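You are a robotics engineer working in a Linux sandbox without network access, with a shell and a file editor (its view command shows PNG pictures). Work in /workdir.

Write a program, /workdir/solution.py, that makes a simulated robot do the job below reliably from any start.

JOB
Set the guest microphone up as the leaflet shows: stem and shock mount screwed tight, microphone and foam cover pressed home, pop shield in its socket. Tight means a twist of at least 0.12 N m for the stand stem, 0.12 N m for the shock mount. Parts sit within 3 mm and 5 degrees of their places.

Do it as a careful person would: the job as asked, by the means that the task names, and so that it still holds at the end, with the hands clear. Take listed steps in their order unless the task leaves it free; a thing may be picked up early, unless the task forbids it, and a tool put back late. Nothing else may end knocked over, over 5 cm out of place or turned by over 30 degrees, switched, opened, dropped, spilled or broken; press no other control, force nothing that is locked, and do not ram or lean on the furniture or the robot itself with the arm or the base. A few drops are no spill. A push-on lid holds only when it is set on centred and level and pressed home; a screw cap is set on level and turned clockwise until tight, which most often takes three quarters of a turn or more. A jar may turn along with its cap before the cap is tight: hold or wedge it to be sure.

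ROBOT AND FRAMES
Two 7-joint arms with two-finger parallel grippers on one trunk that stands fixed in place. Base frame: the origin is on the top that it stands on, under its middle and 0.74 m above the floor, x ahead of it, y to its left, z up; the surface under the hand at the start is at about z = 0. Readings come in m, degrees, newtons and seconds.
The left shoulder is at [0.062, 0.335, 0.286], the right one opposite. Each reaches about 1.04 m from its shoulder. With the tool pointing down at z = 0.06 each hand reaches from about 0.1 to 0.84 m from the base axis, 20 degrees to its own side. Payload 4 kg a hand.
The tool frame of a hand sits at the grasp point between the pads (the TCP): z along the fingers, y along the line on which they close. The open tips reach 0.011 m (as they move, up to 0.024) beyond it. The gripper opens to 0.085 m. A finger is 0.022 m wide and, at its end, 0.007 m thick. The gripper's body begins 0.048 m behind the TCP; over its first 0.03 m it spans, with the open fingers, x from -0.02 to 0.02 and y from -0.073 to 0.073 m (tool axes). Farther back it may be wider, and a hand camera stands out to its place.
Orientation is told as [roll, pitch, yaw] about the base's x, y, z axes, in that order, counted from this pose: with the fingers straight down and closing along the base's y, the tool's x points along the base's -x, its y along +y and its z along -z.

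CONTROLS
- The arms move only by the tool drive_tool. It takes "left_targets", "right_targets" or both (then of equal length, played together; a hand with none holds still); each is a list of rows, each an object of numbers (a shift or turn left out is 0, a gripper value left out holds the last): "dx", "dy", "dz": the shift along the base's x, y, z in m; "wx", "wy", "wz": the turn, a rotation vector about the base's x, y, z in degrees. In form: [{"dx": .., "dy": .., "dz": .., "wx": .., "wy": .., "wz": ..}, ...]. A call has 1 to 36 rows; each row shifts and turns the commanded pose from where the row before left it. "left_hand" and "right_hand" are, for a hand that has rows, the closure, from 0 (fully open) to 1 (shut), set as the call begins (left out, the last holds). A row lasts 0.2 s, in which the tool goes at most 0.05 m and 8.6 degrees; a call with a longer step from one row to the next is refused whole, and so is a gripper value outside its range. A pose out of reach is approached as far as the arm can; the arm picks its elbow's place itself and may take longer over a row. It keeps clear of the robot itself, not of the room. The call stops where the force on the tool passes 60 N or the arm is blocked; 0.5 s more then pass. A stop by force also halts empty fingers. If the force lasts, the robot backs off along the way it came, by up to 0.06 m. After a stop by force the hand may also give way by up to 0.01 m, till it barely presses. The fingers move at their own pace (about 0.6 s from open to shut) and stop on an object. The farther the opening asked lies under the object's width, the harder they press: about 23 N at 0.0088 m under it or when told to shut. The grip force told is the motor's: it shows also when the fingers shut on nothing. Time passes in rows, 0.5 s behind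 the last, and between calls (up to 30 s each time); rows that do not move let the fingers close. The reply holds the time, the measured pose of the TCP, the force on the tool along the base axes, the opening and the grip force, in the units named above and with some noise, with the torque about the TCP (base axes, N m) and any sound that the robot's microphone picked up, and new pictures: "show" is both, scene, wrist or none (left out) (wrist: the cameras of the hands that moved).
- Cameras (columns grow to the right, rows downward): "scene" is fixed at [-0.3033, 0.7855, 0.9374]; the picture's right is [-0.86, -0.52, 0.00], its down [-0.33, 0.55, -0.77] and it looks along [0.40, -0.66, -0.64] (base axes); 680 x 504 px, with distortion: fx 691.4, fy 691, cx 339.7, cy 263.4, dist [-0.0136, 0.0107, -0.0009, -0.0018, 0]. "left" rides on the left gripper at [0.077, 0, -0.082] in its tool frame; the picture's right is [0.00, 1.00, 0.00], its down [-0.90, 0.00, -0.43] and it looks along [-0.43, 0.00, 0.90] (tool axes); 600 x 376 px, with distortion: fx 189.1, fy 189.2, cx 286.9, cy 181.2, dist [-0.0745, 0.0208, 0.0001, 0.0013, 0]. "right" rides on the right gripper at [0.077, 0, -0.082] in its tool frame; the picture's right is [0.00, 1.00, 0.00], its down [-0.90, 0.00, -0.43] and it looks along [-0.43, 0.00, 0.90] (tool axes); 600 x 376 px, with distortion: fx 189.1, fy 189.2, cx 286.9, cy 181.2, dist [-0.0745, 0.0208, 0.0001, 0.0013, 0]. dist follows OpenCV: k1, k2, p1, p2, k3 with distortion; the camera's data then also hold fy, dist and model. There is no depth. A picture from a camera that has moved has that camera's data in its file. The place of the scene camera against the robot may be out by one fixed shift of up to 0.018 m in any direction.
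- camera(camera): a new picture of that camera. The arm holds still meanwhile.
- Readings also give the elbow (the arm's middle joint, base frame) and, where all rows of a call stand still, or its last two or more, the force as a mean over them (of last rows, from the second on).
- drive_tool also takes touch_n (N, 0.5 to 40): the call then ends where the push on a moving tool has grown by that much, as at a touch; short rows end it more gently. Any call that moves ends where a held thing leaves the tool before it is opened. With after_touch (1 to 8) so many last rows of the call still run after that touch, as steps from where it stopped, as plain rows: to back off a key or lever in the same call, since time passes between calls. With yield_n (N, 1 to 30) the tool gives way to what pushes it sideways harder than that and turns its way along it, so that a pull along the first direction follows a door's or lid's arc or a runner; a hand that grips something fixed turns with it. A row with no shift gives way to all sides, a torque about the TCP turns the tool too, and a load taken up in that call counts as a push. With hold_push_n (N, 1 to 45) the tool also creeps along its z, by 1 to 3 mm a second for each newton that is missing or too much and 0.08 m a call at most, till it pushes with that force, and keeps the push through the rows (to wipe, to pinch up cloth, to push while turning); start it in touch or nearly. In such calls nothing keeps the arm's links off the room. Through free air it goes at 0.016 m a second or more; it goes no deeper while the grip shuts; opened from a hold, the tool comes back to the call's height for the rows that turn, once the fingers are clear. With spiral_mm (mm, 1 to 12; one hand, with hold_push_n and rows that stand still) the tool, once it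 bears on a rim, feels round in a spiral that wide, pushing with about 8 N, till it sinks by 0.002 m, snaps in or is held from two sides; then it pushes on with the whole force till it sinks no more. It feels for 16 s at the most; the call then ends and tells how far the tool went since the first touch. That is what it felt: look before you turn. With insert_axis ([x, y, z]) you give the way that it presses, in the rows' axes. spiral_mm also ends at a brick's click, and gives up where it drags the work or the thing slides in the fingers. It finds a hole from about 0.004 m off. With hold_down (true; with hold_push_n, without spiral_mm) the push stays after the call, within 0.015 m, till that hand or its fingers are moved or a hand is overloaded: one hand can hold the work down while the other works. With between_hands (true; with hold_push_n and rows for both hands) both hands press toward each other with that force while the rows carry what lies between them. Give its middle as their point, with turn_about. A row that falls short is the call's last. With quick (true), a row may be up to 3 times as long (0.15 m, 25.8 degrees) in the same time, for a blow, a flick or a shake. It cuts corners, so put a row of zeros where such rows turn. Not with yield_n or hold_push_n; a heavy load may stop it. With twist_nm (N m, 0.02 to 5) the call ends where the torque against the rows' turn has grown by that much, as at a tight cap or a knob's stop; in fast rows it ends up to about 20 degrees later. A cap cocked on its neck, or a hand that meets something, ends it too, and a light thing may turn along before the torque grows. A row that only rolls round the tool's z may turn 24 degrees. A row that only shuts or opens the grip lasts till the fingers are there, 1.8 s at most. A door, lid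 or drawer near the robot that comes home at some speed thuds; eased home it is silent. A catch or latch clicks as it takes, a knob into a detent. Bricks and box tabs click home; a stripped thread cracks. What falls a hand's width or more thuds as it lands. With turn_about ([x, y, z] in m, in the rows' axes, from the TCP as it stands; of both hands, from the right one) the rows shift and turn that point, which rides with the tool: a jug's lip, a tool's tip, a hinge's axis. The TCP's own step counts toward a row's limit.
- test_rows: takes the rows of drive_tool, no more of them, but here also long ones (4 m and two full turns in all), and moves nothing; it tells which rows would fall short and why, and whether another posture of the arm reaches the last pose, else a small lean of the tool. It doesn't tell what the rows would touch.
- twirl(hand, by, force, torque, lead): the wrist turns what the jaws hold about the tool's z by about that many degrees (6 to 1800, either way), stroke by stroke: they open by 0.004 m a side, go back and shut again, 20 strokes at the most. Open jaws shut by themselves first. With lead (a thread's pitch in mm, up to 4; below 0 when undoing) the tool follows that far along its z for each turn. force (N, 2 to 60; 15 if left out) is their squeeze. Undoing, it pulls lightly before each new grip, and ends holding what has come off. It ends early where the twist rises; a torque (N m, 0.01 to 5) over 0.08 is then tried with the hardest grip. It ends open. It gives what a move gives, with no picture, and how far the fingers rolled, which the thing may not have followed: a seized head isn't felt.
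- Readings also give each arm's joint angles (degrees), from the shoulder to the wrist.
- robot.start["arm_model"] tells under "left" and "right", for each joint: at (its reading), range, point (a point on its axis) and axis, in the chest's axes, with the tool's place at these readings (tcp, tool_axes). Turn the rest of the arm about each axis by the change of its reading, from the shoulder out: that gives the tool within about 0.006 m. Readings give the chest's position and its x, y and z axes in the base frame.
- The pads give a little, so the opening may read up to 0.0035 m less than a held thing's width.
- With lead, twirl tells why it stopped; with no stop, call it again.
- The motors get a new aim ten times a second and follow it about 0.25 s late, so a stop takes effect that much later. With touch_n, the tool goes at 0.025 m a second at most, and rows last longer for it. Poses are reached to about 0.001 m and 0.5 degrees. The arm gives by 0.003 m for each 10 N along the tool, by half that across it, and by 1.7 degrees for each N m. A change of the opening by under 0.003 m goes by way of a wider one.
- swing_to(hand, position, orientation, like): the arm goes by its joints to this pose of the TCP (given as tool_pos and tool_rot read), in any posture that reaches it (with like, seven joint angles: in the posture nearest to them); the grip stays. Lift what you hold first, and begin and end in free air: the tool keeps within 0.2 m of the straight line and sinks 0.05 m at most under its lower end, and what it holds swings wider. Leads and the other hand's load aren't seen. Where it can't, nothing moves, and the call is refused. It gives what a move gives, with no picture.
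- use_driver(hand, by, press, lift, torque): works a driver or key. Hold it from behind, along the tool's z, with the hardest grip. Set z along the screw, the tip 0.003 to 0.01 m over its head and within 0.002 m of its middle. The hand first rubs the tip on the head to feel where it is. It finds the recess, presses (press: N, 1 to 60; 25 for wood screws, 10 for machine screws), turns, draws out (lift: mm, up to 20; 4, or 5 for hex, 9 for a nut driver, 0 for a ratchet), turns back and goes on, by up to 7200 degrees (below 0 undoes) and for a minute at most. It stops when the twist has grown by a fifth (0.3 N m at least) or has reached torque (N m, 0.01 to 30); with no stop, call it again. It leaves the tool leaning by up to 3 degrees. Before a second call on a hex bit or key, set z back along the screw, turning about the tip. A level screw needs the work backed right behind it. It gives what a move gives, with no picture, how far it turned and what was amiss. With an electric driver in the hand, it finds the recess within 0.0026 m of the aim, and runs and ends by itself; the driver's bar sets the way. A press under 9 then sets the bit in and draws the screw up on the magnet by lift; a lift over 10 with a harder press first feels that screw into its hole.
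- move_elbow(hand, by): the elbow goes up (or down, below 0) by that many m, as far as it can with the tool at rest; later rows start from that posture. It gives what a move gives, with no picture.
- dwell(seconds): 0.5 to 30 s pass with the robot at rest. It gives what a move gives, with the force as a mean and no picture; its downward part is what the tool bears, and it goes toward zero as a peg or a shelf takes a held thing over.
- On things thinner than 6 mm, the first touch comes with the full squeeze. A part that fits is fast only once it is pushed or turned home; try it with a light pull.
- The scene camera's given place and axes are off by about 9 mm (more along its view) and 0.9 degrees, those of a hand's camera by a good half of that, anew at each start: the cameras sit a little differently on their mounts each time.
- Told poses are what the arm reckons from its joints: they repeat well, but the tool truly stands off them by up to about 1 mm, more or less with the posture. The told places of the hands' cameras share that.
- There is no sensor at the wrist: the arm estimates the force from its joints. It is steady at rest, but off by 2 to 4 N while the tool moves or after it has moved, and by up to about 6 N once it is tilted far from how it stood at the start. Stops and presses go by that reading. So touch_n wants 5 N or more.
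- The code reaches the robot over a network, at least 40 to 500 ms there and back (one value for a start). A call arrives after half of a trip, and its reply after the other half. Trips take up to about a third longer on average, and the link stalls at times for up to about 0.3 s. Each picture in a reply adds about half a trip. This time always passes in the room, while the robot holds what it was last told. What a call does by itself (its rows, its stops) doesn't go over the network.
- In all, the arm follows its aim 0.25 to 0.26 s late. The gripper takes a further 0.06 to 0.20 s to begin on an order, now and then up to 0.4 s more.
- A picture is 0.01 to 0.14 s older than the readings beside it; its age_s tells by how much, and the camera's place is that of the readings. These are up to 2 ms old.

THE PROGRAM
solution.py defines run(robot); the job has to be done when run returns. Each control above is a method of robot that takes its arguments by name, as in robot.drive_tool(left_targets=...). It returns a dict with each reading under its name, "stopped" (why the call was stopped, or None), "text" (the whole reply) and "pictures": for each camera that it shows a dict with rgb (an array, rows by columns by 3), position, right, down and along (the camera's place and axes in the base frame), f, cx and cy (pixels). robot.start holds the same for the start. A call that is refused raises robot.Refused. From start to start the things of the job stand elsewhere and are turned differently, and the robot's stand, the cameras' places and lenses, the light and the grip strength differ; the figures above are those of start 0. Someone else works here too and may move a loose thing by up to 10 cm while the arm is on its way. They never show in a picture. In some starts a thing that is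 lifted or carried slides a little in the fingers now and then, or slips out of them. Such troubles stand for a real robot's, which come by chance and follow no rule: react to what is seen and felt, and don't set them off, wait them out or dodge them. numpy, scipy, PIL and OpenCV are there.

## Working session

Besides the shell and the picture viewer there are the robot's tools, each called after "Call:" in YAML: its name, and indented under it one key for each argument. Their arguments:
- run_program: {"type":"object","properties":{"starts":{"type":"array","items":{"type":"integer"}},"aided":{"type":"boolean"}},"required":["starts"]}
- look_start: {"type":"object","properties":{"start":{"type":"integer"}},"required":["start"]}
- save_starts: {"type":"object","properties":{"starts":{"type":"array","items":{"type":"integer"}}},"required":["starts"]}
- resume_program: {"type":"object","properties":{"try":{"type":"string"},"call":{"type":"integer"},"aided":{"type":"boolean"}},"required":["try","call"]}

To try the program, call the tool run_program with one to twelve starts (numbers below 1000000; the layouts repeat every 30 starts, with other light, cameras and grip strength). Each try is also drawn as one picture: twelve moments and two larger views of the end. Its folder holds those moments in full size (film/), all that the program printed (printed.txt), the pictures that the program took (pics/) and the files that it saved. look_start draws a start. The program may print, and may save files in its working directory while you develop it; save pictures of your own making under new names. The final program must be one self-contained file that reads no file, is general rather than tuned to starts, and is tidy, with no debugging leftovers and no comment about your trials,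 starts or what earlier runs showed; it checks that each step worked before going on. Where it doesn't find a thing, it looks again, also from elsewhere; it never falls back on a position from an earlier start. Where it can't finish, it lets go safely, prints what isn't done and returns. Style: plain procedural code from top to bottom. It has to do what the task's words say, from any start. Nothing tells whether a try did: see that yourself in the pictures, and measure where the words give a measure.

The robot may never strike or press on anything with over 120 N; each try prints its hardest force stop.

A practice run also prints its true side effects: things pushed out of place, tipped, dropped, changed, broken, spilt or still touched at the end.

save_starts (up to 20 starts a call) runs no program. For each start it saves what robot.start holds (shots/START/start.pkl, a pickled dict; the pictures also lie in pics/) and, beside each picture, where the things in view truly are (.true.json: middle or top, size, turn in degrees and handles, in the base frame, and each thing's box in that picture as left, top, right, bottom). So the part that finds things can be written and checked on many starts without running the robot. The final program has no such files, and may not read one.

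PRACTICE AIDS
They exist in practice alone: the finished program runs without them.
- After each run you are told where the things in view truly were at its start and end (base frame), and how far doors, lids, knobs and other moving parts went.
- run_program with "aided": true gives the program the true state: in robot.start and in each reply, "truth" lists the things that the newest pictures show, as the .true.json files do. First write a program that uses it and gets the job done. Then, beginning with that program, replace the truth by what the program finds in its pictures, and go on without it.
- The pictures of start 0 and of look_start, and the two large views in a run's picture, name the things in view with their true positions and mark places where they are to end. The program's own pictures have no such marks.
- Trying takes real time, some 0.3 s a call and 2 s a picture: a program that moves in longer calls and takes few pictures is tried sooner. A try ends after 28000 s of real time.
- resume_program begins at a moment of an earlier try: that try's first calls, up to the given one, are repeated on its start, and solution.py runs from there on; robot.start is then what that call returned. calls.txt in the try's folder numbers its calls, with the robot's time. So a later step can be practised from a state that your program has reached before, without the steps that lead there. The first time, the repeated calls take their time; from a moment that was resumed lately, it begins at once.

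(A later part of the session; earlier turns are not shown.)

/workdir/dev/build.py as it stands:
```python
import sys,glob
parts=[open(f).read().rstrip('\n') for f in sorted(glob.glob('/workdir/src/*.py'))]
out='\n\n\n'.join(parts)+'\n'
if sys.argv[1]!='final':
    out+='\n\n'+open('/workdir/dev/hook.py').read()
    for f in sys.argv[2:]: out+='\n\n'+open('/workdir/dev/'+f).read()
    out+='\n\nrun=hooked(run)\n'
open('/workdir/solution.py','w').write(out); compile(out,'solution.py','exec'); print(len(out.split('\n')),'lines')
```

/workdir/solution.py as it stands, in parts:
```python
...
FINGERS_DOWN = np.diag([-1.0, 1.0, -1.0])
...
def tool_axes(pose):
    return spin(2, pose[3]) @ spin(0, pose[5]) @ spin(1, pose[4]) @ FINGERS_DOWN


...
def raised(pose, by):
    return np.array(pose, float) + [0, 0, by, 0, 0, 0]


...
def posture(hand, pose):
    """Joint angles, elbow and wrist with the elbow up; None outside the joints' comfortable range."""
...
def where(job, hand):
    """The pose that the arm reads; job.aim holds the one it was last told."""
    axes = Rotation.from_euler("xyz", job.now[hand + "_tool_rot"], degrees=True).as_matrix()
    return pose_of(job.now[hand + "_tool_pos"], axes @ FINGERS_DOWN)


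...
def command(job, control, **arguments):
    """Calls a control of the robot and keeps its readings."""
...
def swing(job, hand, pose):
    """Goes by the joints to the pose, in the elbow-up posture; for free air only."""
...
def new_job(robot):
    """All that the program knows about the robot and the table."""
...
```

```bash
cd /workdir; grep -n '' runs/026_start36/log.txt | sed -n '/install stem/,$p' | cut -c1-230 | head -120 | grep -v 'drive . {(1,\[0,0,0,0,0,0\])}' | tail -95
```

```text
134:>> line_up
135:110 [323.4] drive r {rows: (10,[0.0831,-0.1895,0.0865,-11.5,11.9,33.5])} -> p[0.2422,0.1083,0.1468] r[2.1,-10.8,-142.4] F[-1.4,1.0,2.3] M[-0.07,-0.34,0.04] o0.0 j[54,40,-20,82,9,70,-36] stopped in row 9 (right hand): the held 
136:!! SETBACK in travel right : the stem slipped out of the fingers
137:> regain_footing
138:111 [324.8] drive r {rows: (2,[0.0,0.0,0.0,0.0,0.0,0.0]),right_hand: 0.546} -> p[0.2412,0.1086,0.1463] r[2.1,-10.9,-142.3] F[-1.5,0.6,1.7] M[0.03,-0.34,0.06] o0.0388 j[54,41,-20,82,9,70,-36]  
139:> install stem
140:>> fetch stem
141:>>> locate stem
142:113 [326.6] drive r {rows: (5,[-0.0457,-0.0269,-0.0298,7.7,-7.8,-7.8])} -> p[0.1952,0.0821,0.1169] r[0.1,-0.1,-150.2] F[0.1,1.4,1.0] M[-0.22,0.09,0.07] o0.0388 j[61,32,-16,104,12,46,-52]  
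143:114 [327.4] drive r {rows: (1,[0.0,0.0,0.0,0.0,0.0,0.0]),show: wrist} -> p[0.1952,0.0823,0.1168] r[0.1,-0.2,-150.1] F[0.3,1.5,0.9] M[-0.22,0.13,0.06] o0.0388 j[61,32,-16,104,12,46,-52]  
144:  = recognise stem mid[0.1227,0.1607,0.0115] z0.0115 y-159.1 t90.0 q0.67 TRUE [0.125,0.161,0.012] y112.0 t90 z-0.002 cpu0.9
145:116 [330.4] drive r {rows: (6,[-0.1188,0.0533,-0.0105,0.0,0.0,0.0])} -> p[0.0769,0.1351,0.1053] r[0.3,-0.2,-150.1] F[0.9,1.1,1.0] M[-0.1,0.02,0.02] o0.0388 j[78,36,-15,98,12,47,-68]  
146:117 [331.3] drive r {rows: (1,[0.0,0.0,0.0,0.0,0.0,0.0]),show: wrist} -> p[0.0767,0.135,0.1061] r[0.1,-0.2,-150.1] F[0.9,0.8,0.7] M[-0.08,0.04,0.04] o0.0388 j[78,36,-15,99,12,47,-68]  
147:  = recognise stem mid[0.1236,0.1593,0.0115] z0.0115 y-161.3 t90.0 q0.60 TRUE [0.125,0.161,0.012] y112.0 t90 z-0.002 cpu0.6
148:>>> take stem
149:119 [339.8] drive r {rows: (31,[0.1001,-0.4097,0.3135,0.0,0.0,85.0])} -> p[0.1765,-0.2743,0.4194] r[0.0,0.1,-65.2] F[-0.1,2.4,-0.1] M[-0.26,-0.07,-0.04] o0.0388 j[32,-25,3,104,1,102,86]  
150:120 [341.2] drive r {rows: (2,[0.0,0.0,0.0,0.0,0.0,0.0]),right_hand: 1.0} -> p[0.1766,-0.2742,0.4192] r[-0.1,0.1,-65.2] F[-0.5,2.1,-0.1] M[-0.2,-0.12,-0.06] o0.0 j[32,-25,3,104,1,102,86]  
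151:121 [342.2] swing r {position: [0.178,-0.275,0.42],orientation: [0.0,0.0,-65.0],like: [25.0,-25.034,0.0,103.56,-0.0,101.474,90.0]} -> p[0.1775,-0.2753,0.4204] r[-0.1,0.1,-65.2] F[-1.2,2.1,0.1] M[-0.22,-0.25,-0.07] o0.0 j[26,-2
152:122 [349.6] swing r {position: [-0.024,-0.43,0.42],orientation: [0.0,0.0,140.0],like: [-130.0,-25.034,0.0,103.56,-0.0,101.474,90.0]} -> p[-0.0237,-0.4291,0.4197] r[-0.1,0.2,139.8] F[0.8,0.0,1.5] M[-0.03,0.16,0.0] o0.0 j[-123,-
153:123 [351.3] swing r {position: [-0.138,-0.528,0.42],orientation: [0.0,0.0,135.0],like: [-135.0,-4.548,0.0,90.109,-0.0,94.439,90.0]} -> p[-0.1381,-0.5279,0.4204] r[0.0,0.2,134.8] F[0.3,3.0,1.5] M[-0.16,0.01,0.1] o0.0 j[-130,-5,
154:124 [353.1] swing l {position: [-0.024,0.43,0.42],orientation: [0.0,0.0,-140.0],like: [-130.0,-25.034,0.0,103.56,0.0,101.474,90.0]} -> p[-0.0231,0.4293,0.4199] r[-0.1,0.1,-139.9] F[-0.9,-3.0,-2.0] M[0.52,-0.16,0.05] o0.0 j[-12
155:125 [360.5] swing l {position: [0.178,0.275,0.42],orientation: [0.0,0.0,65.0],like: [25.0,-25.034,0.0,103.56,0.0,101.474,90.0]} -> p[0.1782,0.275,0.4198] r[0.0,-0.3,65.0] F[-0.6,-1.3,-0.1] M[0.09,-0.22,-0.11] o0.0 j[26,-25,0,1
156:126 [362.1] drive l {rows: (2,[0.0,0.0,0.0,0.0,0.0,0.0]),left_hand: 0.0} -> p[0.1782,0.275,0.4197] r[0.1,-0.3,65.0] F[-0.2,-1.0,-0.7] M[0.01,-0.11,-0.09] o0.0851 j[26,-25,0,104,0,101,90]  
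157:127 [363.5] drive l {rows: (2,[0.0,0.0,0.0,0.0,0.0,0.0]),left_hand: 0.546} -> p[0.1782,0.275,0.4196] r[0.1,-0.3,65.0] F[0.3,-0.8,-0.6] M[0.03,-0.07,-0.04] o0.0388 j[26,-25,0,104,0,101,90]  
158:129 [372.0] drive l {rows: (36,[-0.0024,-0.1399,-0.1022,32.8,0.1,-105.5])} -> p[0.1754,0.135,0.3178] r[9.8,1.2,-42.4] F[0.0,-3.0,-1.3] M[0.56,-0.04,0.0] o0.0388 j[50,-7,-17,111,6,80,154]  
159:130 [379.8] drive l {rows: (36,[-0.04,-0.0294,-0.2196,31.4,-29.3,-94.9])} -> p[0.1351,0.1053,0.0986] r[38.1,35.9,-130.8] F[0.5,-4.1,-2.3] M[0.31,-0.24,0.45] o0.0388 j[103,46,-34,140,63,70,125]  
160:131 [383.3] drive l {rows: (7,[-0.0713,0.044,-0.0502,20.1,-9.5,0.9])} -> p[0.0636,0.1494,0.0481] r[28.6,57.3,-136.7] F[-3.1,-1.2,-1.2] M[0.29,-0.44,-0.02] o0.0388 j[132,59,-10,123,37,65,154]  
161:132 [384.2] drive l {rows: (1,[0.0,0.0,0.0,0.0,0.0,0.0]),show: wrist} -> p[0.0636,0.1494,0.048] r[28.6,57.3,-136.7] F[-3.3,-1.9,-0.8] M[0.29,-0.43,0.1] o0.0388 j[132,59,-10,123,37,65,154]  
162:133 [385.6] drive l {rows: (1,[0.0021,-0.0016,0.0,0.0,0.0,2.8])} -> p[0.0658,0.1479,0.0484] r[28.4,57.2,-134.2] F[-0.6,-2.0,-1.7] M[0.41,-0.21,0.15] o0.0388 j[133,58,-5,122,33,64,159]  
163:134 [388.5] drive l {rows: (12,[0.048,0.011,-0.0272,0.0,0.0,0.0]),touch_n: 9} -> p[0.1033,0.1563,0.0263] r[28.3,57.2,-134.3] F[-1.4,-3.8,-1.7] M[0.51,-0.38,0.27] o0.0388 j[131,62,-2,127,39,56,155] stopped in row 11 (left hand)
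164:135 [389.6] drive l {rows: (2,[-0.0366,-0.0082,0.0215,-0.3,0.3,-0.0])} -> p[0.0663,0.1482,0.048] r[28.3,56.7,-134.4] F[-1.7,-3.2,-2.0] M[0.35,-0.33,0.33] o0.0388 j[132,58,-6,123,34,64,158]  
165:!! SETBACK in take stem : the fingers met something on the way to the stem
166:> regain_footing
167:> install stem
168:>> fetch stem
169:>>> locate stem
170:!! SETBACK in travel left : no free way for the left hand
171:137 [400.1] drive l {rows: (36,[-0.1012,0.0326,0.0596,-36.8,-3.4,114.7])} -> p[-0.0341,0.1809,0.1074] r[2.4,22.7,-36.8] F[0.3,-2.6,-0.1] M[0.27,-0.04,-0.22] o0.0388 j[103,17,15,143,-32,41,157]  
172:138 [402.6] drive l {rows: (9,[0.2048,-0.0461,-0.0009,-13.0,-18.0,8.3])} -> p[0.1699,0.1352,0.1066] r[-0.3,0.0,-29.9] F[-0.1,-4.0,-0.5] M[0.6,-0.14,-0.11] o0.0388 j[71,11,13,143,-6,26,158]  
173:139 [403.4] drive l {rows: (1,[0.0,0.0,0.0,0.0,0.0,0.0]),show: wrist} -> p[0.17,0.1351,0.1067] r[-0.1,-0.1,-29.8] F[-0.4,-3.7,-0.3] M[0.64,-0.18,-0.02] o0.0388 j[72,11,14,143,-6,26,157]  
174:  = recognise stem mid[0.1248,0.1599,0.0115] z0.0115 y-161.6 t90.0 q0.52 TRUE [0.125,0.161,0.012] y112.0 t90 z-0.002 cpu1.1
175:>>> take stem
176:140 [406.2] cpu1.8 drive l {rows: (2,[0.0,0.0,0.0,0.0,0.0,0.0]),left_hand: 0.546} -> p[0.17,0.1351,0.1067] r[-0.1,-0.1,-29.8] F[0.3,-3.1,-0.5] M[0.51,-0.04,0.03] o0.0388 j[72,11,14,143,-6,26,157]  
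177:142 [414.6] drive l {rows: (36,[-0.0372,0.0584,0.0043,42.8,-39.6,-88.9])} -> p[0.1325,0.1933,0.1107] r[23.3,34.3,-118.0] F[-1.5,-1.5,-2.4] M[0.39,-0.31,0.01] o0.0388 j[116,28,-1,143,34,48,157]  
178:143 [418.2] drive l {rows: (15,[-0.0675,-0.0425,-0.063,16.4,-16.8,-21.9])} -> p[0.0648,0.151,0.0468] r[28.3,56.7,-137.2] F[-1.4,-2.5,-0.2] M[0.29,-0.08,0.26] o0.0388 j[134,58,-6,124,35,63,156]  
179:144 [419.1] drive l {rows: (1,[0.0,0.0,0.0,0.0,0.0,0.0]),show: wrist} -> p[0.065,0.1509,0.0472] r[28.2,56.5,-137.2] F[-1.4,-2.0,0.0] M[0.36,-0.07,0.23] o0.0388 j[134,58,-6,124,35,62,156]  
180:145 [420.1] drive l {rows: (1,[0.001,-0.0021,0.0,-0.0,0.0,2.8])} -> p[0.0664,0.149,0.0473] r[28.2,56.5,-134.7] F[-1.1,-2.1,-1.4] M[0.2,-0.28,0.16] o0.0388 j[132,58,-6,123,34,63,157]  
181:146 [423.1] drive l {rows: (12,[0.048,0.0108,-0.0272,0.0,0.0,0.0]),touch_n: 9} -> p[0.105,0.1576,0.0265] r[28.1,56.6,-134.7] F[-1.9,-3.0,0.2] M[0.33,-0.35,0.24] o0.0384 j[131,62,-3,128,40,55,153] stopped in row 12 (left hand):
182:147 [424.1] drive l {rows: (2,[-0.0384,-0.0093,0.0213,0.1,-0.2,-0.0])} -> p[0.0655,0.1483,0.0464] r[28.2,56.4,-134.8] F[0.2,-2.2,-1.3] M[0.39,-0.15,0.24] o0.0388 j[132,58,-7,123,35,64,157]  
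183:!! SETBACK in take stem : the fingers met something on the way to the stem
184:> regain_footing
185:> install stem
186:>> fetch stem
187:>>> locate stem
188:149 [432.8] drive l {rows: (36,[-0.1109,0.0699,0.2322,-31.0,28.8,110.9])} -> p[-0.0446,0.2189,0.2787] r[1.2,19.3,-39.0] F[-0.8,-0.8,-1.4] M[0.11,-0.08,-0.09] o0.0388 j[104,-15,4,128,-16,78,124]  
189:150 [438.3] drive l {rows: (24,[0.2145,-0.0835,-0.1735,-6.3,-17.3,10.2])} -> p[0.1696,0.1347,0.1044] r[-0.2,0.1,-29.7] F[-1.2,-3.6,-0.4] M[0.51,-0.36,-0.22] o0.0388 j[81,12,25,143,-12,26,164]  
190:151 [439.1] drive l {rows: (1,[0.0,0.0,0.0,0.0,0.0,0.0]),show: wrist} -> p[0.1696,0.1348,0.1043] r[-0.2,0.0,-29.6] F[0.8,-3.5,1.2] M[0.47,-0.07,-0.17] o0.0388 j[81,12,25,143,-12,26,164]  
191:  = recognise stem mid[0.1249,0.1599,0.0115] z0.0115 y-161.6 t90.0 q0.48 TRUE [0.125,0.161,0.012] y112.0 t90 z-0.002 cpu1.2
192:>>> take stem
193:152 [442.1] cpu1.8 drive l {rows: (2,[0.0,0.0,0.0,0.0,0.0,0.0]),left_hand: 0.546} -> p[0.1696,0.1348,0.1043] r[-0.2,0.0,-29.6] F[0.8,-2.6,0.4] M[0.35,-0.06,-0.24] o0.0388 j[81,12,25,143,-12,26,164]  
194:154 [450.4] drive l {rows: (36,[-0.0371,0.0583,0.0043,42.8,-39.6,-88.9])} -> p[0.1318,0.1924,0.1092] r[23.4,34.6,-117.8] F[-0.4,-3.0,0.2] M[0.5,-0.04,0.22] o0.0388 j[119,29,3,143,32,47,159]  
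195:155 [454.0] drive l {rows: (15,[-0.0674,-0.0424,-0.063,16.4,-16.8,-21.9])} -> p[0.0644,0.1506,0.0449] r[28.3,56.9,-137.4] F[-0.9,-1.7,-0.2] M[0.37,-0.08,0.16] o0.0388 j[137,58,-3,124,33,61,159]  
196:156 [454.8] drive l {rows: (1,[0.0,0.0,0.0,0.0,0.0,0.0]),show: wrist} -> p[0.0648,0.1507,0.0454] r[28.2,56.8,-137.4] F[-1.8,-2.0,-2.6] M[0.26,-0.47,0.1] o0.0388 j[137,58,-3,124,33,61,159]  
197:157 [455.9] drive l {rows: (1,[0.0009,-0.0023,0.0,-0.0,0.0,2.9])} -> p[0.0652,0.1489,0.0462] r[28.2,56.7,-134.3] F[-1.8,-1.2,-1.7] M[0.22,-0.34,-0.04] o0.0388 j[134,58,-3,122,32,62,160]  
198:158 [458.8] drive l {rows: (12,[0.048,0.0109,-0.0272,0.0,0.0,0.0]),touch_n: 9} -> p[0.1024,0.1566,0.0264] r[28.1,56.8,-134.5] F[-1.1,-4.1,2.0] M[0.33,-0.02,0.3] o0.0384 j[133,62,0,127,37,54,157] stopped in row 12 (left hand): 
199:159 [459.8] drive l {rows: (2,[-0.0358,-0.0084,0.0214,-0.1,-0.0,-0.1])} -> p[0.0661,0.1484,0.0464] r[28.2,56.7,-134.5] F[-0.4,-2.4,-4.0] M[0.33,-0.45,0.05] o0.0388 j[135,58,-2,123,32,62,160]  
200:!! SETBACK in take stem : the fingers met something on the way to the stem
201:> regain_footing
202:> install stem
203:>> fetch stem
204:>>> locate stem
205:!! SETBACK in travel left : no free way for the left hand
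206:161 [470.6] drive l {rows: (36,[-0.1012,0.0325,0.0596,-36.8,-3.4,114.8])} -> p[-0.0349,0.1808,0.1056] r[2.7,22.6,-36.9] F[1.5,-2.9,0.4] M[0.34,0.2,-0.08] o0.0388 j[105,18,16,143,-32,41,157]  
207:162 [473.0] drive l {rows: (9,[0.2048,-0.0461,-0.0009,-13.0,-18.0,8.3])} -> p[0.1702,0.1351,0.1051] r[-0.2,0.2,-29.9] F[-0.4,-3.5,0.0] M[0.49,-0.1,-0.1] o0.0388 j[73,12,16,143,-8,26,159]  
208:163 [473.9] drive l {rows: (1,[0.0,0.0,0.0,0.0,0.0,0.0]),show: wrist} -> p[0.1697,0.1353,0.1046] r[0.0,0.3,-29.9] F[0.2,-3.8,-0.6] M[0.44,-0.16,0.0] o0.0388 j[74,12,16,143,-8,26,159]  
209:  = recognise stem mid[0.1247,0.1597,0.0115] z0.0115 y-161.5 t90.0 q0.47 TRUE [0.125,0.161,0.012] y112.0 t90 z-0.002 cpu1.2
210:>>> take stem
211:164 [476.7] cpu1.8 drive l {rows: (2,[0.0,0.0,0.0,0.0,0.0,0.0]),left_hand: 0.546} -> p[0.1697,0.1352,0.1046] r[0.0,0.3,-29.9] F[-0.4,-3.7,-0.9] M[0.49,-0.18,-0.11] o0.0388 j[74,12,16,143,-8,26,159]  
212:166 [485.1] drive l {rows: (36,[-0.0369,0.0584,0.0043,42.8,-39.6,-88.9])} -> p[0.1323,0.1932,0.1088] r[23.4,34.3,-117.9] F[-0.6,-3.3,-2.3] M[0.65,-0.29,0.15] o0.0388 j[118,29,2,143,33,47,158]  
213:167 [488.7] drive l {rows: (15,[-0.0677,-0.0429,-0.063,16.4,-16.8,-21.9])} -> p[0.0643,0.1506,0.0455] r[28.2,56.9,-137.5] F[-1.6,-3.2,-1.5] M[0.34,-0.33,0.33] o0.0388 j[135,58,-5,124,35,62,158]  
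214:168 [489.5] drive l {rows: (1,[0.0,0.0,0.0,0.0,0.0,0.0]),show: wrist} -> p[0.065,0.1507,0.0457] r[28.2,56.8,-137.5] F[-0.9,-2.0,-0.8] M[0.27,-0.11,0.17] o0.0388 j[135,58,-5,124,35,62,158]  
215:169 [490.6] drive l {rows: (1,[0.0008,-0.0021,-0.0,0.0,-0.0,2.8])} -> p[0.0654,0.1482,0.0454] r[28.1,56.7,-134.5] F[-0.7,-3.4,-1.8] M[0.35,-0.28,0.29] o0.0388 j[133,58,-5,122,34,63,158]  
216:170 [493.3] drive l {rows: (12,[0.048,0.0109,-0.0272,0.0,0.0,0.0]),touch_n: 9} -> p[0.0984,0.1563,0.0263] r[28.1,56.7,-134.6] F[-0.3,-2.0,-1.4] M[0.34,-0.35,0.17] o0.0388 j[132,62,-2,127,38,56,155] stopped in row 10 (left hand
217:171 [494.3] drive l {rows: (2,[-0.032,-0.0082,0.0215,0.0,-0.1,-0.0])} -> p[0.0666,0.1477,0.0482] r[28.1,56.6,-134.6] F[-0.2,-3.3,-3.6] M[0.4,-0.48,0.26] o0.0388 j[132,58,-6,123,34,63,158]  
218:!! SETBACK in take stem : the fingers met something on the way to the stem
219:> regain_footing
220:> install stem
221:>> fetch stem
222:>>> locate stem
223:!! SETBACK in travel left : no free way for the left hand
224:173 [506.6] drive l {rows: (36,[0.1494,-0.0003,0.3086,-71.4,-4.6,165.8])} -> p[0.2166,0.1479,0.3569] r[-23.2,-19.6,12.6] F[-0.1,-2.5,-2.1] M[0.33,-0.34,0.05] o0.0388 j[70,-32,2,125,17,61,98]  
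225:174 [510.4] drive l {rows: (16,[-0.0909,-0.0303,-0.2499,-0.5,27.5,81.6])} -> p[0.1254,0.1163,0.106] r[0.3,-0.3,89.9] F[0.8,-0.7,-1.1] M[0.13,0.04,-0.14] o0.0388 j[56,13,-19,141,9,27,8]  
226:175 [511.3] drive l {rows: (1,[0.0,0.0,0.0,0.0,0.0,0.0]),show: wrist} -> p[0.1256,0.1168,0.1063] r[0.3,-0.2,89.8] F[1.1,-3.4,-1.4] M[0.42,-0.03,-0.07] o0.0388 j[56,13,-19,142,9,27,8]  
227:  = recognise stem mid[0.1376,0.1661,0.0115] z0.0115 y21.5 t90.0 q0.89 TRUE [0.125,0.161,0.012] y112.0 t90 z-0.002 cpu1.1
228:>>> take stem
```

```bash
cd /workdir/dev; python r1.py 026_start36 stem 114 117 139 151 163 175 2>&1 | cut -c1-200
```

```text
114 near [0.2415 0.1074 0.036 ] true [0.125, 0.161, 0.012] 90
  guess mid[0.148 0.148 0.036] z0.0000 ax[0. 0. 1.] q-1.00 0.42
      mid[0.1511 0.145  0.036 ] z0.0000 ax[0. 0. 1.] q0.20 [0.29]
  guess mid[ 0.232 -0.024  0.048] z0.0120 ax[0. 0. 1.] q-1.00 0.27
      mid[ 0.2273 -0.0196  0.048 ] z0.0120 ax[0. 0. 1.] q0.06 [0.13]
  guess mid[0.124  0.164  0.0115] z0.0115 ax[-0.95 -0.31  0.  ] q-1.00 0.65
      mid[0.1227 0.1607 0.0115] z0.0115 ax[-0.93 -0.36  0.  ] q0.67 [0.75]
      mid[0.1289 0.1631 0.0115] z0.0115 ax[ 0.93  0.36 -0.  ] q0.53 [0.63]
  guess mid[ 0.216  -0.048   0.0235] z0.0235 ax[ 0.2  -0.98  0.  ] q-1.00 0.33
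      mid[ 0.215  -0.0531  0.0235] z0.0235 ax[ 0.22 -0.98  0.  ] q0.22 [0.34]
      mid[ 0.2127 -0.0431  0.0235] z0.0235 ax[-0.22  0.97 -0.  ] q0.24 [0.4]
117 near [0.1227 0.1607 0.0115] true [0.125, 0.161, 0.012] 90
  guess mid[0.124 0.16  0.036] z0.0000 ax[0. 0. 1.] q-1.00 0.67
      mid[0.1213 0.1615 0.036 ] z0.0000 ax[0. 0. 1.] q0.21 [0.25]
  guess mid[0.124  0.16   0.0115] z0.0115 ax[-0.95 -0.31  0.  ] q-1.00 0.68
      mid[0.1236 0.1593 0.0115] z0.0115 ax[-0.95 -0.32  0.  ] q0.60 [0.65]
      mid[0.1239 0.1599 0.0115] z0.0115 ax[ 0.94  0.35 -0.  ] q0.42 [0.49]
139 near [0.1252 0.1606 0.0115] true [0.125, 0.161, 0.012] 90
  guess mid[0.112 0.16  0.036] z0.0000 ax[0. 0. 1.] q-1.00 0.63
      mid[0.1117 0.1606 0.036 ] z0.0000 ax[0. 0. 1.] q0.38 [0.43]
  guess mid[0.116 0.276 0.048] z0.0120 ax[0. 0. 1.] q-1.00 0.29
      mid[0.1156 0.2773 0.048 ] z0.0120 ax[0. 0. 1.] q0.15 [0.23]
  guess mid[0.124  0.16   0.0115] z0.0115 ax[-0.95 -0.31  0.  ] q-1.00 0.69
      mid[0.1248 0.1599 0.0115] z0.0115 ax[-0.95 -0.32  0.  ] q0.52 [0.55]
      mid[0.1266 0.1599 0.0115] z0.0115 ax[ 0.97  0.25 -0.  ] q0.33 [0.4]
  guess mid[0.12   0.316  0.0235] z0.0235 ax[-0.07  1.    0.  ] q-1.00 0.43
      mid[0.1211 0.3106 0.0235] z0.0235 ax[-0.06  1.    0.  ] q0.32 [0.45]
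      mid[0.1209 0.3183 0.0235] z0.0235 ax[ 0.11 -0.99 -0.  ] q0.26 [0.38]
151 near [0.1252 0.1606 0.0115] true [0.125, 0.161, 0.012] 90
  guess mid[0.112 0.16  0.036] z0.0000 ax[0. 0. 1.] q-1.00 0.62
      mid[0.1119 0.1604 0.036 ] z0.0000 ax[0. 0. 1.] q0.32 [0.36]
  guess mid[0.116 0.268 0.048] z0.0120 ax[0. 0. 1.] q-1.00 0.31
      mid[0.1146 0.2685 0.048 ] z0.0120 ax[0. 0. 1.] q0.13 [0.22]
  guess mid[0.124  0.16   0.0115] z0.0115 ax[-0.95 -0.31  0.  ] q-1.00 0.69
      mid[0.1249 0.1599 0.0115] z0.0115 ax[-0.95 -0.32  0.  ] q0.48 [0.52]
      mid[0.1272 0.16   0.0115] z0.0115 ax[ 0.97  0.25 -0.  ] q0.41 [0.47]
  guess mid[0.12   0.312  0.0235] z0.0235 ax[-0.07  1.    0.  ] q-1.00 0.43
      mid[0.1153 0.2889 0.0525] z0.0548 ax[-0.05  1.   -0.06] q0.40 [0.52]
      mid[0.1214 0.3143 0.0235] z0.0235 ax[ 0.11 -0.99 -0.  ] q0.25 [0.38]
163 near [0.1252 0.1607 0.0115] true [0.125, 0.161, 0.012] 90
  guess mid[0.112 0.16  0.036] z0.0000 ax[0. 0. 1.] q-1.00 0.64
      mid[0.1116 0.1604 0.036 ] z0.0000 ax[0. 0. 1.] q0.33 [0.37]
  guess mid[0.116 0.268 0.048] z0.0120 ax[0. 0. 1.] q-1.00 0.31
      mid[0.1145 0.2689 0.048 ] z0.0120 ax[0. 0. 1.] q0.11 [0.19]
  guess mid[0.124  0.16   0.0115] z0.0115 ax[-0.95 -0.31  0.  ] q-1.00 0.7
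      mid[0.1247 0.1597 0.0115] z0.0115 ax[-0.95 -0.32  0.  ] q0.47 [0.5]
      mid[0.1267 0.1597 0.0115] z0.0115 ax[ 0.97  0.23 -0.  ] q0.37 [0.43]
  guess mid[0.12   0.312  0.0235] z0.0235 ax[-0.07  1.    0.  ] q-1.00 0.43
      mid[0.1209 0.3103 0.0235] z0.0235 ax[-0.06  1.    0.  ] q0.28 [0.38]
      mid[0.1212 0.3138 0.0235] z0.0235 ax[ 0.11 -0.99 -0.  ] q0.26 [0.38]
175 near [0.125  0.1605 0.0115] true [0.125, 0.161, 0.012] 90
  guess mid[0.144 0.14  0.036] z0.0000 ax[0. 0. 1.] q-1.00 0.38
      mid[0.1438 0.1361 0.036 ] z0.0000 ax[0. 0. 1.] q0.13 [0.2]
  guess mid[0.12  0.28  0.048] z0.0120 ax[0. 0. 1.] q-1.00 0.3
      mid[0.1204 0.2802 0.048 ] z0.0120 ax[0. 0. 1.] q0.25 [0.38]
  guess mid[0.136  0.168  0.0115] z0.0115 ax[0.93 0.36 0.  ] q-1.00 0.68
      mid[0.1376 0.1661 0.0115] z0.0115 ax[0.93 0.37 0.  ] q0.89 [0.97]
      mid[0.1369 0.1659 0.0115] z0.0115 ax[-0.93 -0.37 -0.  ] q0.69 [0.75]
  guess mid[0.12   0.32   0.0235] z0.0235 ax[-0.24  0.97  0.  ] q-1.00 0.39
      mid[0.1191 0.321  0.0235] z0.0235 ax[-0.13  0.99  0.  ] q0.37 [0.55]
      mid[0.12   0.3185 0.0235] z0.0235 ax[ 0.15 -0.99 -0.  ] q0.21 [0.34]
```

View /workdir/pics/a.png

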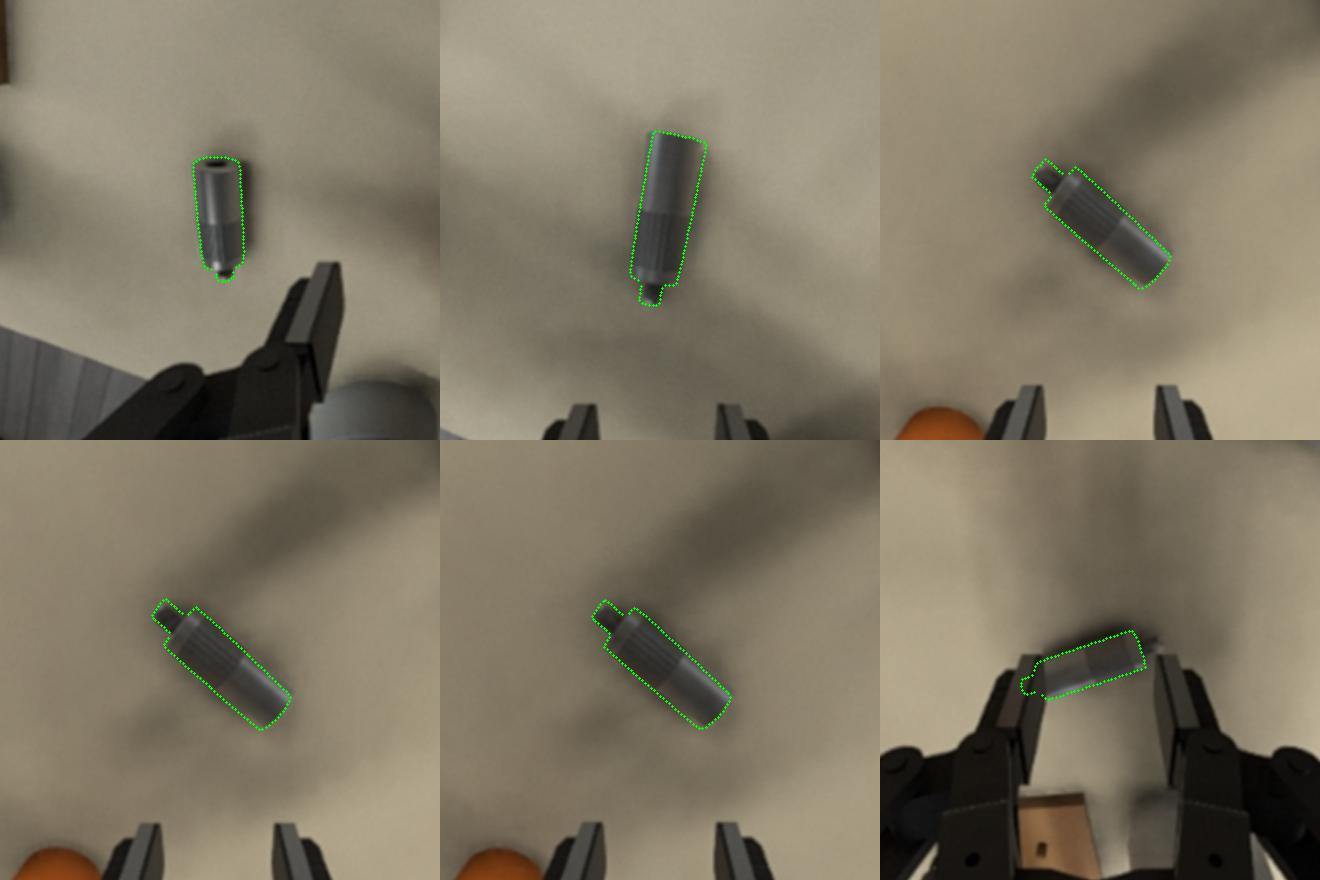

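```bash
cd /workdir; grep -n '' runs/026_start36/log.txt | sed -n '229,330p' | grep -v 'drive . {rows: (1,\[0.0,0.0,0.0,0.0,0.0,0.0\])' | sed 's/F\[[^]]*\] M\[[^]]*\]//' | cut -c1-250 | sed -n '22,75p'
```

```text
252:199 [572.4] drive r {rows: (3,[-0.0548,-0.0033,-0.0056,0.0,0.0,0.0])} -> p[0.3856,-0.009,0.1069] r[0.3,-44.5,3.8]  o0.0224 j[108,46,55,131,-50,-5,164]  
253:200 [573.7] move_ r {by: 0.4} -> p[0.3853,-0.0082,0.1066] r[0.3,-44.5,3.8]  o0.0224 j[108,46,54,131,-54,-5,168]  {'right hand out of reach, approached as far as the arm can': 'row 1'}
255:  = stand_in True mid[0.4004,-0.0094,0.019] z0.0000 y-5.8 t0.0 q0.96 TRUE [0.402,-0.009,0.019] y-6.0 t0 z0.0 cpu0.0
256:202 [575.6] drive r {rows: (1,[-0.0004,0.0065,0.0,0.0,0.0,-0.0])} -> p[0.3851,-0.0047,0.107] r[0.2,-44.6,3.8]  o0.0224 j[108,47,55,130,-54,-4,168]  
257:203 [578.7] drive r {rows: (30,[0.0,0.0,-0.035,0.0,0.0,0.0]),touch_n: 6} -> p[0.3845,-0.0037,0.0951] r[0.3,-44.5,3.8]  o0.0224 j[107,48,53,130,-47,-6,160] stopped in row 12 (right hand): the force on the tool changed by as much as was asked; the 
258:204 [579.5] drive r {rows: (1,[0.0,0.0,0.004,0.0,0.0,0.0])} -> p[0.3848,-0.0041,0.099] r[0.3,-44.5,3.8]  o0.0224 j[108,48,54,130,-47,-5,160]  
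259:  = feel_depth -0.0123 held stem base[0.0311,-0.001,0.0494] axis[-0.705,0.0,-0.71] mid[0.3975,-0.0042,0.0779] z0.0419 y4.2 t0.4 q-1.00 TRUE [0.398,-0.003,0.078] y15.0 t180 z0.042 cpu0.0
260:205 [580.3] drive r {rows: (3,[0.0,0.0,0.025,0.0,0.0,0.0])} -> p[0.3849,-0.004,0.0989] r[0.3,-44.5,3.8]  o0.0224 j[108,48,54,130,-47,-5,160]  {'right hand out of reach, approached as far as the arm can': "row 1 (row 1: the arm would meet the robo
261:!! SETBACK in line_up : the right arm did not get through: out of reach
262:> regain_footing
263:206 [581.2] drive r {rows: (3,[0.0,0.0,0.02,0.0,0.0,0.0])} -> p[0.3849,-0.004,0.0989] r[0.3,-44.5,3.8]  o0.0224 j[108,48,54,130,-47,-5,160]  {'right hand out of reach, approached as far as the arm can': "row 1 (row 1: the arm would meet the robot
264:!! SETBACK in regain_footing : the right arm did not get through: out of reach
265:> install stem
266:>> fetch stem
267:>> line_up
268:207 test_rows right {'rows': (4, [0.0522, -0.0153, 0.0261, -0.2, -0.3, -20.0])} right hand would fall short: row 1, 2, 3, 4 (row 1: the arm would meet the robot's body; short by 0.016 m and 5.0 degrees; another posture of the arm reaches the last
269:208 test_rows right {'rows': (7, [0.0522, -0.0153, 0.0261, -0.2, -0.3, -20.0])} right hand would fall short: row 1, 2, 3, 4, 5, 6 (row 1: the arm would meet the robot's body; short by 0.025 m and 0.0 degrees; another posture of the arm reaches th
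270:209 test_rows right {'rows': (11, [0.0522, -0.0153, 0.0261, -0.2, -0.3, -20.0])} right hand would fall short: row 1, 2, 3, 4, 5, 6, 7, 8 (row 1: the arm would meet the robot's body; short by 0.025 m and 0.0 degrees; another posture of the arm rea
271:210 test_rows right {'rows': (12, [-0.0256, -0.0109, 0.3125, -0.4, 5.5, 0.0])} right hand would fall short: row 1, 2, 3, 4, 5, 6, 7, 8, 9, 10, 11, 12 (row 1: the arm would meet the robot's body; short by 0.026 m and 0.0 degrees; another posture o
272:211 test_rows right {'rows': (12, [-0.0256, -0.0109, 0.3125, -0.4, 5.5, 0.0])} right hand would fall short: row 1, 2, 3, 4, 5, 6, 7, 8, 9, 10, 11, 12 (row 1: the arm would meet the robot's body; short by 0.025 m and 0.0 degrees; another posture o
273:212 test_rows right {'rows': (12, [-0.0256, -0.0109, 0.3125, -0.4, 5.5, 0.0])} right hand would fall short: row 1, 2, 3, 4, 5, 6, 7, 8, 9, 10, 11, 12 (row 1: the arm would meet the robot's body; short by 0.025 m and 0.0 degrees; another posture o
274:!! SETBACK in travel right : no free way for the right hand
275:213 test_rows right {'rows': (33, [0.0168, -0.0454, 0.0261, -0.3, -0.1, -90.0])} ll short: row 1, 2, 3, 4, 5, 6, 7, 8, 9, 10, 11, 12, 13, 14, 15, 16, 17, 18, 19, 20, 21, 22, 23, 24, 25, 26, 27, 28, 29, 30, 31, 32 (row 1: the arm would meet the ro
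276:214 test_rows right {'rows': (36, [0.0168, -0.0454, 0.0261, -0.3, -0.1, -90.0])} hort: row 1, 2, 3, 4, 5, 6, 7, 8, 9, 10, 11, 12, 13, 14, 15, 16, 17, 18, 19, 20, 21, 22, 23, 24, 25, 26, 27, 28, 29, 30, 31, 32, 33 (row 1: the arm would meet the ro
277:215 test_rows right {'rows': (36, [0.0168, -0.0454, 0.0261, -0.3, -0.1, -90.0])} all short: row 1, 2, 3, 4, 5, 6, 7, 8, 9, 10, 11, 12, 13, 14, 15, 16, 17, 18, 19, 20, 21, 22, 23, 24, 25, 26, 27, 28, 29, 30, 31, 32 (row 1: the arm would meet the r
278:216 test_rows right {'rows': (12, [-0.0256, -0.0109, 0.3125, -0.4, 5.5, 0.0])} right hand would fall short: row 1, 2, 3, 4, 5, 6, 7, 8, 9, 10, 11, 12 (row 1: the arm would meet the robot's body; short by 0.026 m and 0.0 degrees; another posture o
279:217 test_rows right {'rows': (12, [-0.0256, -0.0109, 0.3125, -0.4, 5.5, 0.0])} right hand would fall short: row 1, 2, 3, 4, 5, 6, 7, 8, 9, 10, 11, 12 (row 1: the arm would meet the robot's body; short by 0.025 m and 0.0 degrees; another posture o
280:218 test_rows right {'rows': (12, [-0.0256, -0.0109, 0.3125, -0.4, 5.5, 0.0])} right hand would fall short: row 1, 2, 3, 4, 5, 6, 7, 8, 9, 10, 11, 12 (row 1: the arm would meet the robot's body; short by 0.025 m and 0.0 degrees; another posture o
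281:!! SETBACK in travel right : no free way for the right hand
282:219 test_rows right {'rows': (12, [0.0418, -0.0335, 0.0261, -0.3, -0.2, -50.0])} right hand would fall short: row 1, 2, 3, 4, 5, 6, 7, 8, 9, 10, 11 (row 1: the arm would meet the robot's body; short by 0.025 m and 0.0 degrees; another posture of 
283:220 test_rows right {'rows': (16, [0.0418, -0.0335, 0.0261, -0.3, -0.2, -50.0])} right hand would fall short: row 1, 2, 3, 4, 5, 6, 7, 8, 9, 10, 11, 12, 13 (row 1: the arm would meet the robot's body; short by 0.025 m and 0.0 degrees; another pos
284:221 test_rows right {'rows': (19, [0.0418, -0.0335, 0.0261, -0.3, -0.2, -50.0])} right hand would fall short: row 1, 2, 3, 4, 5, 6, 7, 8, 9, 10, 11, 12, 13, 14 (row 1: the arm would meet the robot's body; short by 0.03 m and 0.0 degrees; another 
285:222 test_rows right {'rows': (12, [-0.0256, -0.0109, 0.3125, -0.4, 5.5, 0.0])} right hand would fall short: row 1, 2, 3, 4, 5, 6, 7, 8, 9, 10, 11, 12 (row 1: the arm would meet the robot's body; short by 0.026 m and 0.0 degrees; another posture o
286:223 test_rows right {'rows': (12, [-0.0256, -0.0109, 0.3125, -0.4, 5.5, 0.0])} right hand would fall short: row 1, 2, 3, 4, 5, 6, 7, 8, 9, 10, 11, 12 (row 1: the arm would meet the robot's body; short by 0.025 m and 0.0 degrees; another posture o
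287:224 test_rows right {'rows': (12, [-0.0256, -0.0109, 0.3125, -0.4, 5.5, 0.0])} right hand would fall short: row 1, 2, 3, 4, 5, 6, 7, 8, 9, 10, 11, 12 (row 1: the arm would meet the robot's body; short by 0.025 m and 0.0 degrees; another posture o
288:!! SETBACK in travel right : no free way for the right hand
289:225 test_rows right {'rows': (36, [-0.0204, 0.0179, 0.0261, -22.2, 10.9, -219.7])}  2, 3, 4, 5, 6, 7, 8, 9, 10, 11, 12, 13, 14, 15, 16, 17, 18, 19, 20, 21, 22, 23, 24, 25, 26, 27, 28, 29, 30, 31, 32, 33, 34, 35, 36 (row 1: the arm would meet the 
290:226 test_rows right {'rows': (36, [-0.0204, 0.0179, 0.0261, -0.1, 0.1, -220.0])}  2, 3, 4, 5, 6, 7, 8, 9, 10, 11, 12, 13, 14, 15, 16, 17, 18, 19, 20, 21, 22, 23, 24, 25, 26, 27, 28, 29, 30, 31, 32, 33, 34, 35, 36 (row 1: the arm would meet the ro
291:227 test_rows right {'rows': (36, [-0.0204, 0.0179, 0.0261, -0.1, 0.1, -220.0])} ll short: row 1, 2, 3, 4, 5, 6, 7, 8, 9, 10, 11, 12, 13, 14, 15, 16, 17, 18, 19, 20, 21, 22, 23, 24, 25, 26, 27, 28, 29, 30, 31, 32 (row 1: the arm would meet the ro
292:228 test_rows right {'rows': (12, [-0.0256, -0.0109, 0.3125, -0.4, 5.5, 0.0])} right hand would fall short: row 1, 2, 3, 4, 5, 6, 7, 8, 9, 10, 11, 12 (row 1: the arm would meet the robot's body; short by 0.026 m and 0.0 degrees; another posture o
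293:229 test_rows right {'rows': (12, [-0.0256, -0.0109, 0.3125, -0.4, 5.5, 0.0])} right hand would fall short: row 1, 2, 3, 4, 5, 6, 7, 8, 9, 10, 11, 12 (row 1: the arm would meet the robot's body; short by 0.025 m and 0.0 degrees; another posture o
294:230 test_rows right {'rows': (12, [-0.0256, -0.0109, 0.3125, -0.4, 5.5, 0.0])} right hand would fall short: row 1, 2, 3, 4, 5, 6, 7, 8, 9, 10, 11, 12 (row 1: the arm would meet the robot's body; short by 0.025 m and 0.0 degrees; another posture o
295:!! SETBACK in travel right : no free way for the right hand
296:> regain_footing
297:231 [585.7] drive r {rows: (3,[0.0,0.0,0.02,0.0,0.0,0.0])} -> p[0.3849,-0.004,0.099] r[0.3,-44.5,3.8]  o0.0224 j[108,48,54,130,-47,-5,160]  {'right hand out of reach, approached as far as the arm can': "row 1 (row 1: the arm would meet the robot'
298:!! SETBACK in regain_footing : the right arm did not get through: out of reach
299:> clear_away
300:>> set_down
302:  = fit_held held stem base[0.0289,-0.001,0.0493] axis[-0.705,0.0,-0.71] mid[0.399,-0.004,0.0795] z0.0435 y4.2 t0.4 q-1.00 TRUE [0.398,-0.003,0.078] y15.0 t180 z0.042 cpu0.5
303:233 test_rows right {'rows': (12, [-0.0831, 0.1411, -0.0087, -0.2, -0.3, -4.2])} right hand would fall short: row 1, 2, 3, 4, 5, 6, 7, 8, 9, 10 (row 1: the arm would meet the robot's body; short by 0.024 m and 0.0 degrees; another posture of the 
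304:234 test_rows right {'rows': (16, [-0.0831, 0.1411, -0.0087, -0.2, -0.3, -4.2])} right hand would fall short: row 1, 2, 3, 4, 5, 6, 7, 8, 9, 10, 11, 12 (row 1: the arm would meet the robot's body; short by 0.024 m and 0.0 degrees; another posture
305:235 test_rows right {'rows': (19, [-0.0831, 0.1411, -0.0087, -0.2, -0.3, -4.2])} right hand would fall short: row 1, 2, 3, 4, 5, 6, 7, 8, 9, 10, 11, 12, 13 (row 1: the arm would meet the robot's body; short by 0.029 m and 0.0 degrees; another pos
306:236 test_rows right {'rows': (12, [-0.0256, -0.0109, 0.3123, -0.4, 5.5, 0.0])} right hand would fall short: row 1, 2, 3, 4, 5, 6, 7, 8, 9, 10, 11, 12 (row 1: the arm would meet the robot's body; short by 0.026 m and 0.0 degrees; another posture o
307:237 test_rows right {'rows': (12, [-0.0256, -0.0109, 0.3123, -0.4, 5.5, 0.0])} right hand would fall short: row 1, 2, 3, 4, 5, 6, 7, 8, 9, 10, 11, 12 (row 1: the arm would meet the robot's body; short by 0.025 m and 0.0 degrees; another posture o
```

```bash
cd /workdir; cp solution.py /tmp/sol_drop026.py; sed -n '200,210p' runs/026_start36/calls.txt | cut -c1-120; python dev/build.py final; python - <<'E'
s=open('/workdir/solution.py').read()
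s+='''

def run(robot):
    job = new_job(robot); hand="right"
    for k in range(8):
        pose = where(job, hand); now=np.array(job.now[hand+"_joint angles"]); goal=np.array(posture(hand,pose).joints)
        like = now + (goal-now)*min(1, 12/np.abs(goal-now)[:4].max())
        pose = raised(pose, 0.01)
        angles = Rotation.from_matrix(tool_axes(pose) @ FINGERS_DOWN).as_euler("xyz", degrees=True)
        try:
            r = command(job, "swing_to", hand=hand, position=pose[:3].tolist(), orientation=angles.tolist(), like=like.tolist())
            print(round(r["time"],1), now, goal.round(), like.round(), r[hand+"_joint angles"], where(job,hand).round(3), r["stopped"], r[hand+"_elbow"])
        except Setback as e: print(e)
        print(command(job, "test_rows", right_targets=[{"dz":0.05}])["text"][:200])
'''
open('/workdir/solution.py','w').write(s)
E
```

```text
200 573.7 s move_elbow
201 574.6 s drive_tool
202 575.6 s drive_tool
203 578.7 s drive_tool
204 579.5 s drive_tool
205 580.3 s drive_tool
206 581.2 s drive_tool
207 581.4 s test_rows
208 581.6 s test_rows
209 581.7 s test_rows
210 581.9 s test_rows
2072 lines
```

Call:
resume_program:
  try: "026_start36"
  call: 206

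```text
start 36: the program ran to its end; ended at 583 s after 16 calls; force stops 0; side effects: gm stem is still touched; picture: runs/027_start36/film.png
truly, at the start (base frame, m): stand foot middle [0.342, -0.027, 0.019], turned -4.0 degrees; pop shield middle [0.183, -0.197, 0.128], turned -77.0 degrees; stand stem middle [0.191, 0.229, 0.036], turned 162.0 degrees; shock mount middle [0.242, 0.361, 0.024], turned -110.0 degrees; guest microphone middle [0.148, -0.327, 0.019], turned -176.0 degrees; foam cover middle [0.196, 0.001, 0.027], turned -101.0 degrees; microphone leaflet middle [0.576, 0.091, 0.133], turned -78.0 degrees; parts block middle [0.172, -0.148, 0.019], turned -77.0 degrees
truly, at the end (base frame, m): stand foot middle [0.402, -0.009, 0.019], turned -6.0 degrees; pop shield middle [0.183, -0.197, 0.128], turned -77.0 degrees; stand stem middle [0.398, -0.003, 0.078], turned 15.0 degrees; shock mount middle [0.242, 0.361, 0.024], turned -110.0 degrees; guest microphone middle [0.148, -0.327, 0.019], turned -176.0 degrees; foam cover middle [0.196, 0.001, 0.027], turned -101.0 degrees; microphone leaflet middle [0.576, 0.091, 0.133], turned -78.0 degrees; parts block middle [0.172, -0.148, 0.019], turned -77.0 degrees; peg board middle [0.169, 0.377, 0.011], turned -83.0 degrees
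swing_to was refused: it found no way there; nothing moved
right hand would fall short: row 1 (row 1: the arm would meet the robot's body; short by 0.05 m and 0.0 degrees; another posture of the arm reaches the last pose)
swing_to was refused: it found no way there; nothing moved
right hand would fall short: row 1 (row 1: the arm would meet the robot's body; short by 0.05 m and 0.0 degrees; another posture of the arm reaches the last pose)
swing_to was refused: it found no way there; nothing moved
right hand would fall short: row 1 (row 1: the arm would meet the robot's body; short by 0.05 m and 0.0 degrees; another posture of the arm reaches the last pose)
swing_to was refused: it found no way there; nothing moved
right hand would fall short: row 1 (row 1: the arm would meet the robot's body; short by 0.05 m and 0.0 degrees; another posture of the arm reaches the last pose)
swing_to was refused: it found no way there; nothing moved
right hand would fall short: row 1 (row 1: the arm would meet the robot's body; short by 0.05 m and 0.0 degrees; another posture of the arm reaches the last pose)
swing_to was refused: it found no way there; nothing moved
right hand would fall short: row 1 (row 1: the arm would meet the robot's body; short by 0.05 m and 0.0 degrees; another posture of the arm reaches the last pose)
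swing_to was refused: it found no way there; nothing moved
right hand would fall short: row 1 (row 1: the arm would meet the robot's body; short by 0.05 m and 0.0 degrees; another posture of the arm reaches the last pose)
swing_to was refused: it found no way there; nothing moved
right hand would fall short: row 1 (row 1: the arm would meet the robot's body; short by 0.05 m and 0.0 degrees; another posture of the arm reaches the last pose)
```

```bash
cd /workdir; python dev/build.py final; python - <<'E'
s=open('/workdir/solution.py').read()
s+='''

def run(robot):
    job = new_job(robot); hand="right"
    def st(t,r=None): print(t, round(job.now["time"],1), job.now[hand+"_joint angles"], where(job,hand).round(3), job.now[hand+"_elbow"], command(job, "test_rows", right_targets=[{"dz":0.05}])["text"][:90])
    st("start")
    ok=[]
    for d in itertools.product((-1,0,1),(-1,0,1),(0,1)):
        if any(d):
            t=command(job, "test_rows", right_targets=[dict(zip(("dx","dy","dz"),[0.02*x for x in d]))])["text"]
            if "fall short" not in t: ok.append(d)
    print(ok)
    for w in ("wx","wy","wz"):
        for s in (-8,8): print(w,s,"fall short" not in command(job, "test_rows", right_targets=[{w:s}])["text"])
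    for by in (-0.03,-0.05):
        r=command(job,"move_elbow",hand=hand,by=by); st(by); print(r["text"][-200:])
    try:
        swing(job,hand,raised(where(job,hand),0.15)); st("swing")
    except Setback as e: print(e)
'''
open('/workdir/solution.py','w').write(s)
E
```

```text
2072 lines
```

Call:
resume_program:
  try: "026_start36"
  call: 206

```text
start 36: the program ran to its end; ended at 587 s after 29 calls; force stops 0; side effects: gm stem is still touched; picture: runs/028_start36/film.png
truly, at the start (base frame, m): stand foot middle [0.342, -0.027, 0.019], turned -4.0 degrees; pop shield middle [0.183, -0.197, 0.128], turned -77.0 degrees; stand stem middle [0.191, 0.229, 0.036], turned 162.0 degrees; shock mount middle [0.242, 0.361, 0.024], turned -110.0 degrees; guest microphone middle [0.148, -0.327, 0.019], turned -176.0 degrees; foam cover middle [0.196, 0.001, 0.027], turned -101.0 degrees; microphone leaflet middle [0.576, 0.091, 0.133], turned -78.0 degrees; parts block middle [0.172, -0.148, 0.019], turned -77.0 degrees
truly, at the end (base frame, m): stand foot middle [0.402, -0.009, 0.019], turned -6.0 degrees; pop shield middle [0.183, -0.197, 0.128], turned -77.0 degrees; stand stem middle [0.398, -0.003, 0.078], turned 15.0 degrees; shock mount middle [0.242, 0.361, 0.024], turned -110.0 degrees; guest microphone middle [0.148, -0.327, 0.019], turned -176.0 degrees; foam cover middle [0.196, 0.001, 0.027], turned -101.0 degrees; microphone leaflet middle [0.576, 0.091, 0.133], turned -78.0 degrees; parts block middle [0.172, -0.148, 0.019], turned -77.0 degrees; peg board middle [0.169, 0.377, 0.011], turned -83.0 degrees
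start 581.2 [107.7, 47.7, 53.9, 130.4, -47.0, -5.0, 159.7] [ 3.85e-01 -4.00e-03  9.90e-02  4.01e+00 -4.45e+01  2.14e-01] [-0.0282, -0.0279, 0.5649] right hand would fall short: row 1 (row 1: the arm would meet the robot's body; short by 0
[(-1, -1, 0), (-1, -1, 1), (0, -1, 0), (0, -1, 1), (1, -1, 0), (1, -1, 1), (1, 0, 0), (1, 0, 1), (1, 1, 0)]
wx -8 False
wx 8 True
wy -8 False
wy 8 True
wz -8 False
wz 8 True
-0.03 585.3 [107.7, 47.7, 53.9, 130.4, -47.0, -5.0, 159.7] [ 3.85e-01 -4.00e-03  9.90e-02  4.01e+00 -4.45e+01  2.14e-01] [-0.0282, -0.0279, 0.5649] right hand would fall short: row 1 (row 1: the arm would meet the robot's body; short by 0
elbow: [-0.0282, -0.0279, 0.5649]
right hand out of reach, approached as far as the arm can: row 1
chest position: [0.0002, 0.0, 0.2857]
chest axes: [[1.0, 0.0, 0.0], [0.0, 1.0, 0.0], [0.0, 0.0, 1.0]]
-0.05 586.4 [107.7, 47.7, 53.9, 130.4, -47.0, -5.0, 159.7] [ 3.85e-01 -4.00e-03  9.90e-02  4.01e+00 -4.45e+01  2.14e-01] [-0.0282, -0.0279, 0.5649] right hand would fall short: row 1 (row 1: the arm would meet the robot's body; short by 0
elbow: [-0.0282, -0.0279, 0.5649]
right hand out of reach, approached as far as the arm can: row 1
chest position: [0.0002, 0.0, 0.2857]
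chest axes: [[1.0, 0.0, 0.0], [0.0, 1.0, 0.0], [0.0, 0.0, 1.0]]
swing_to was refused: it found no way there; nothing moved
```

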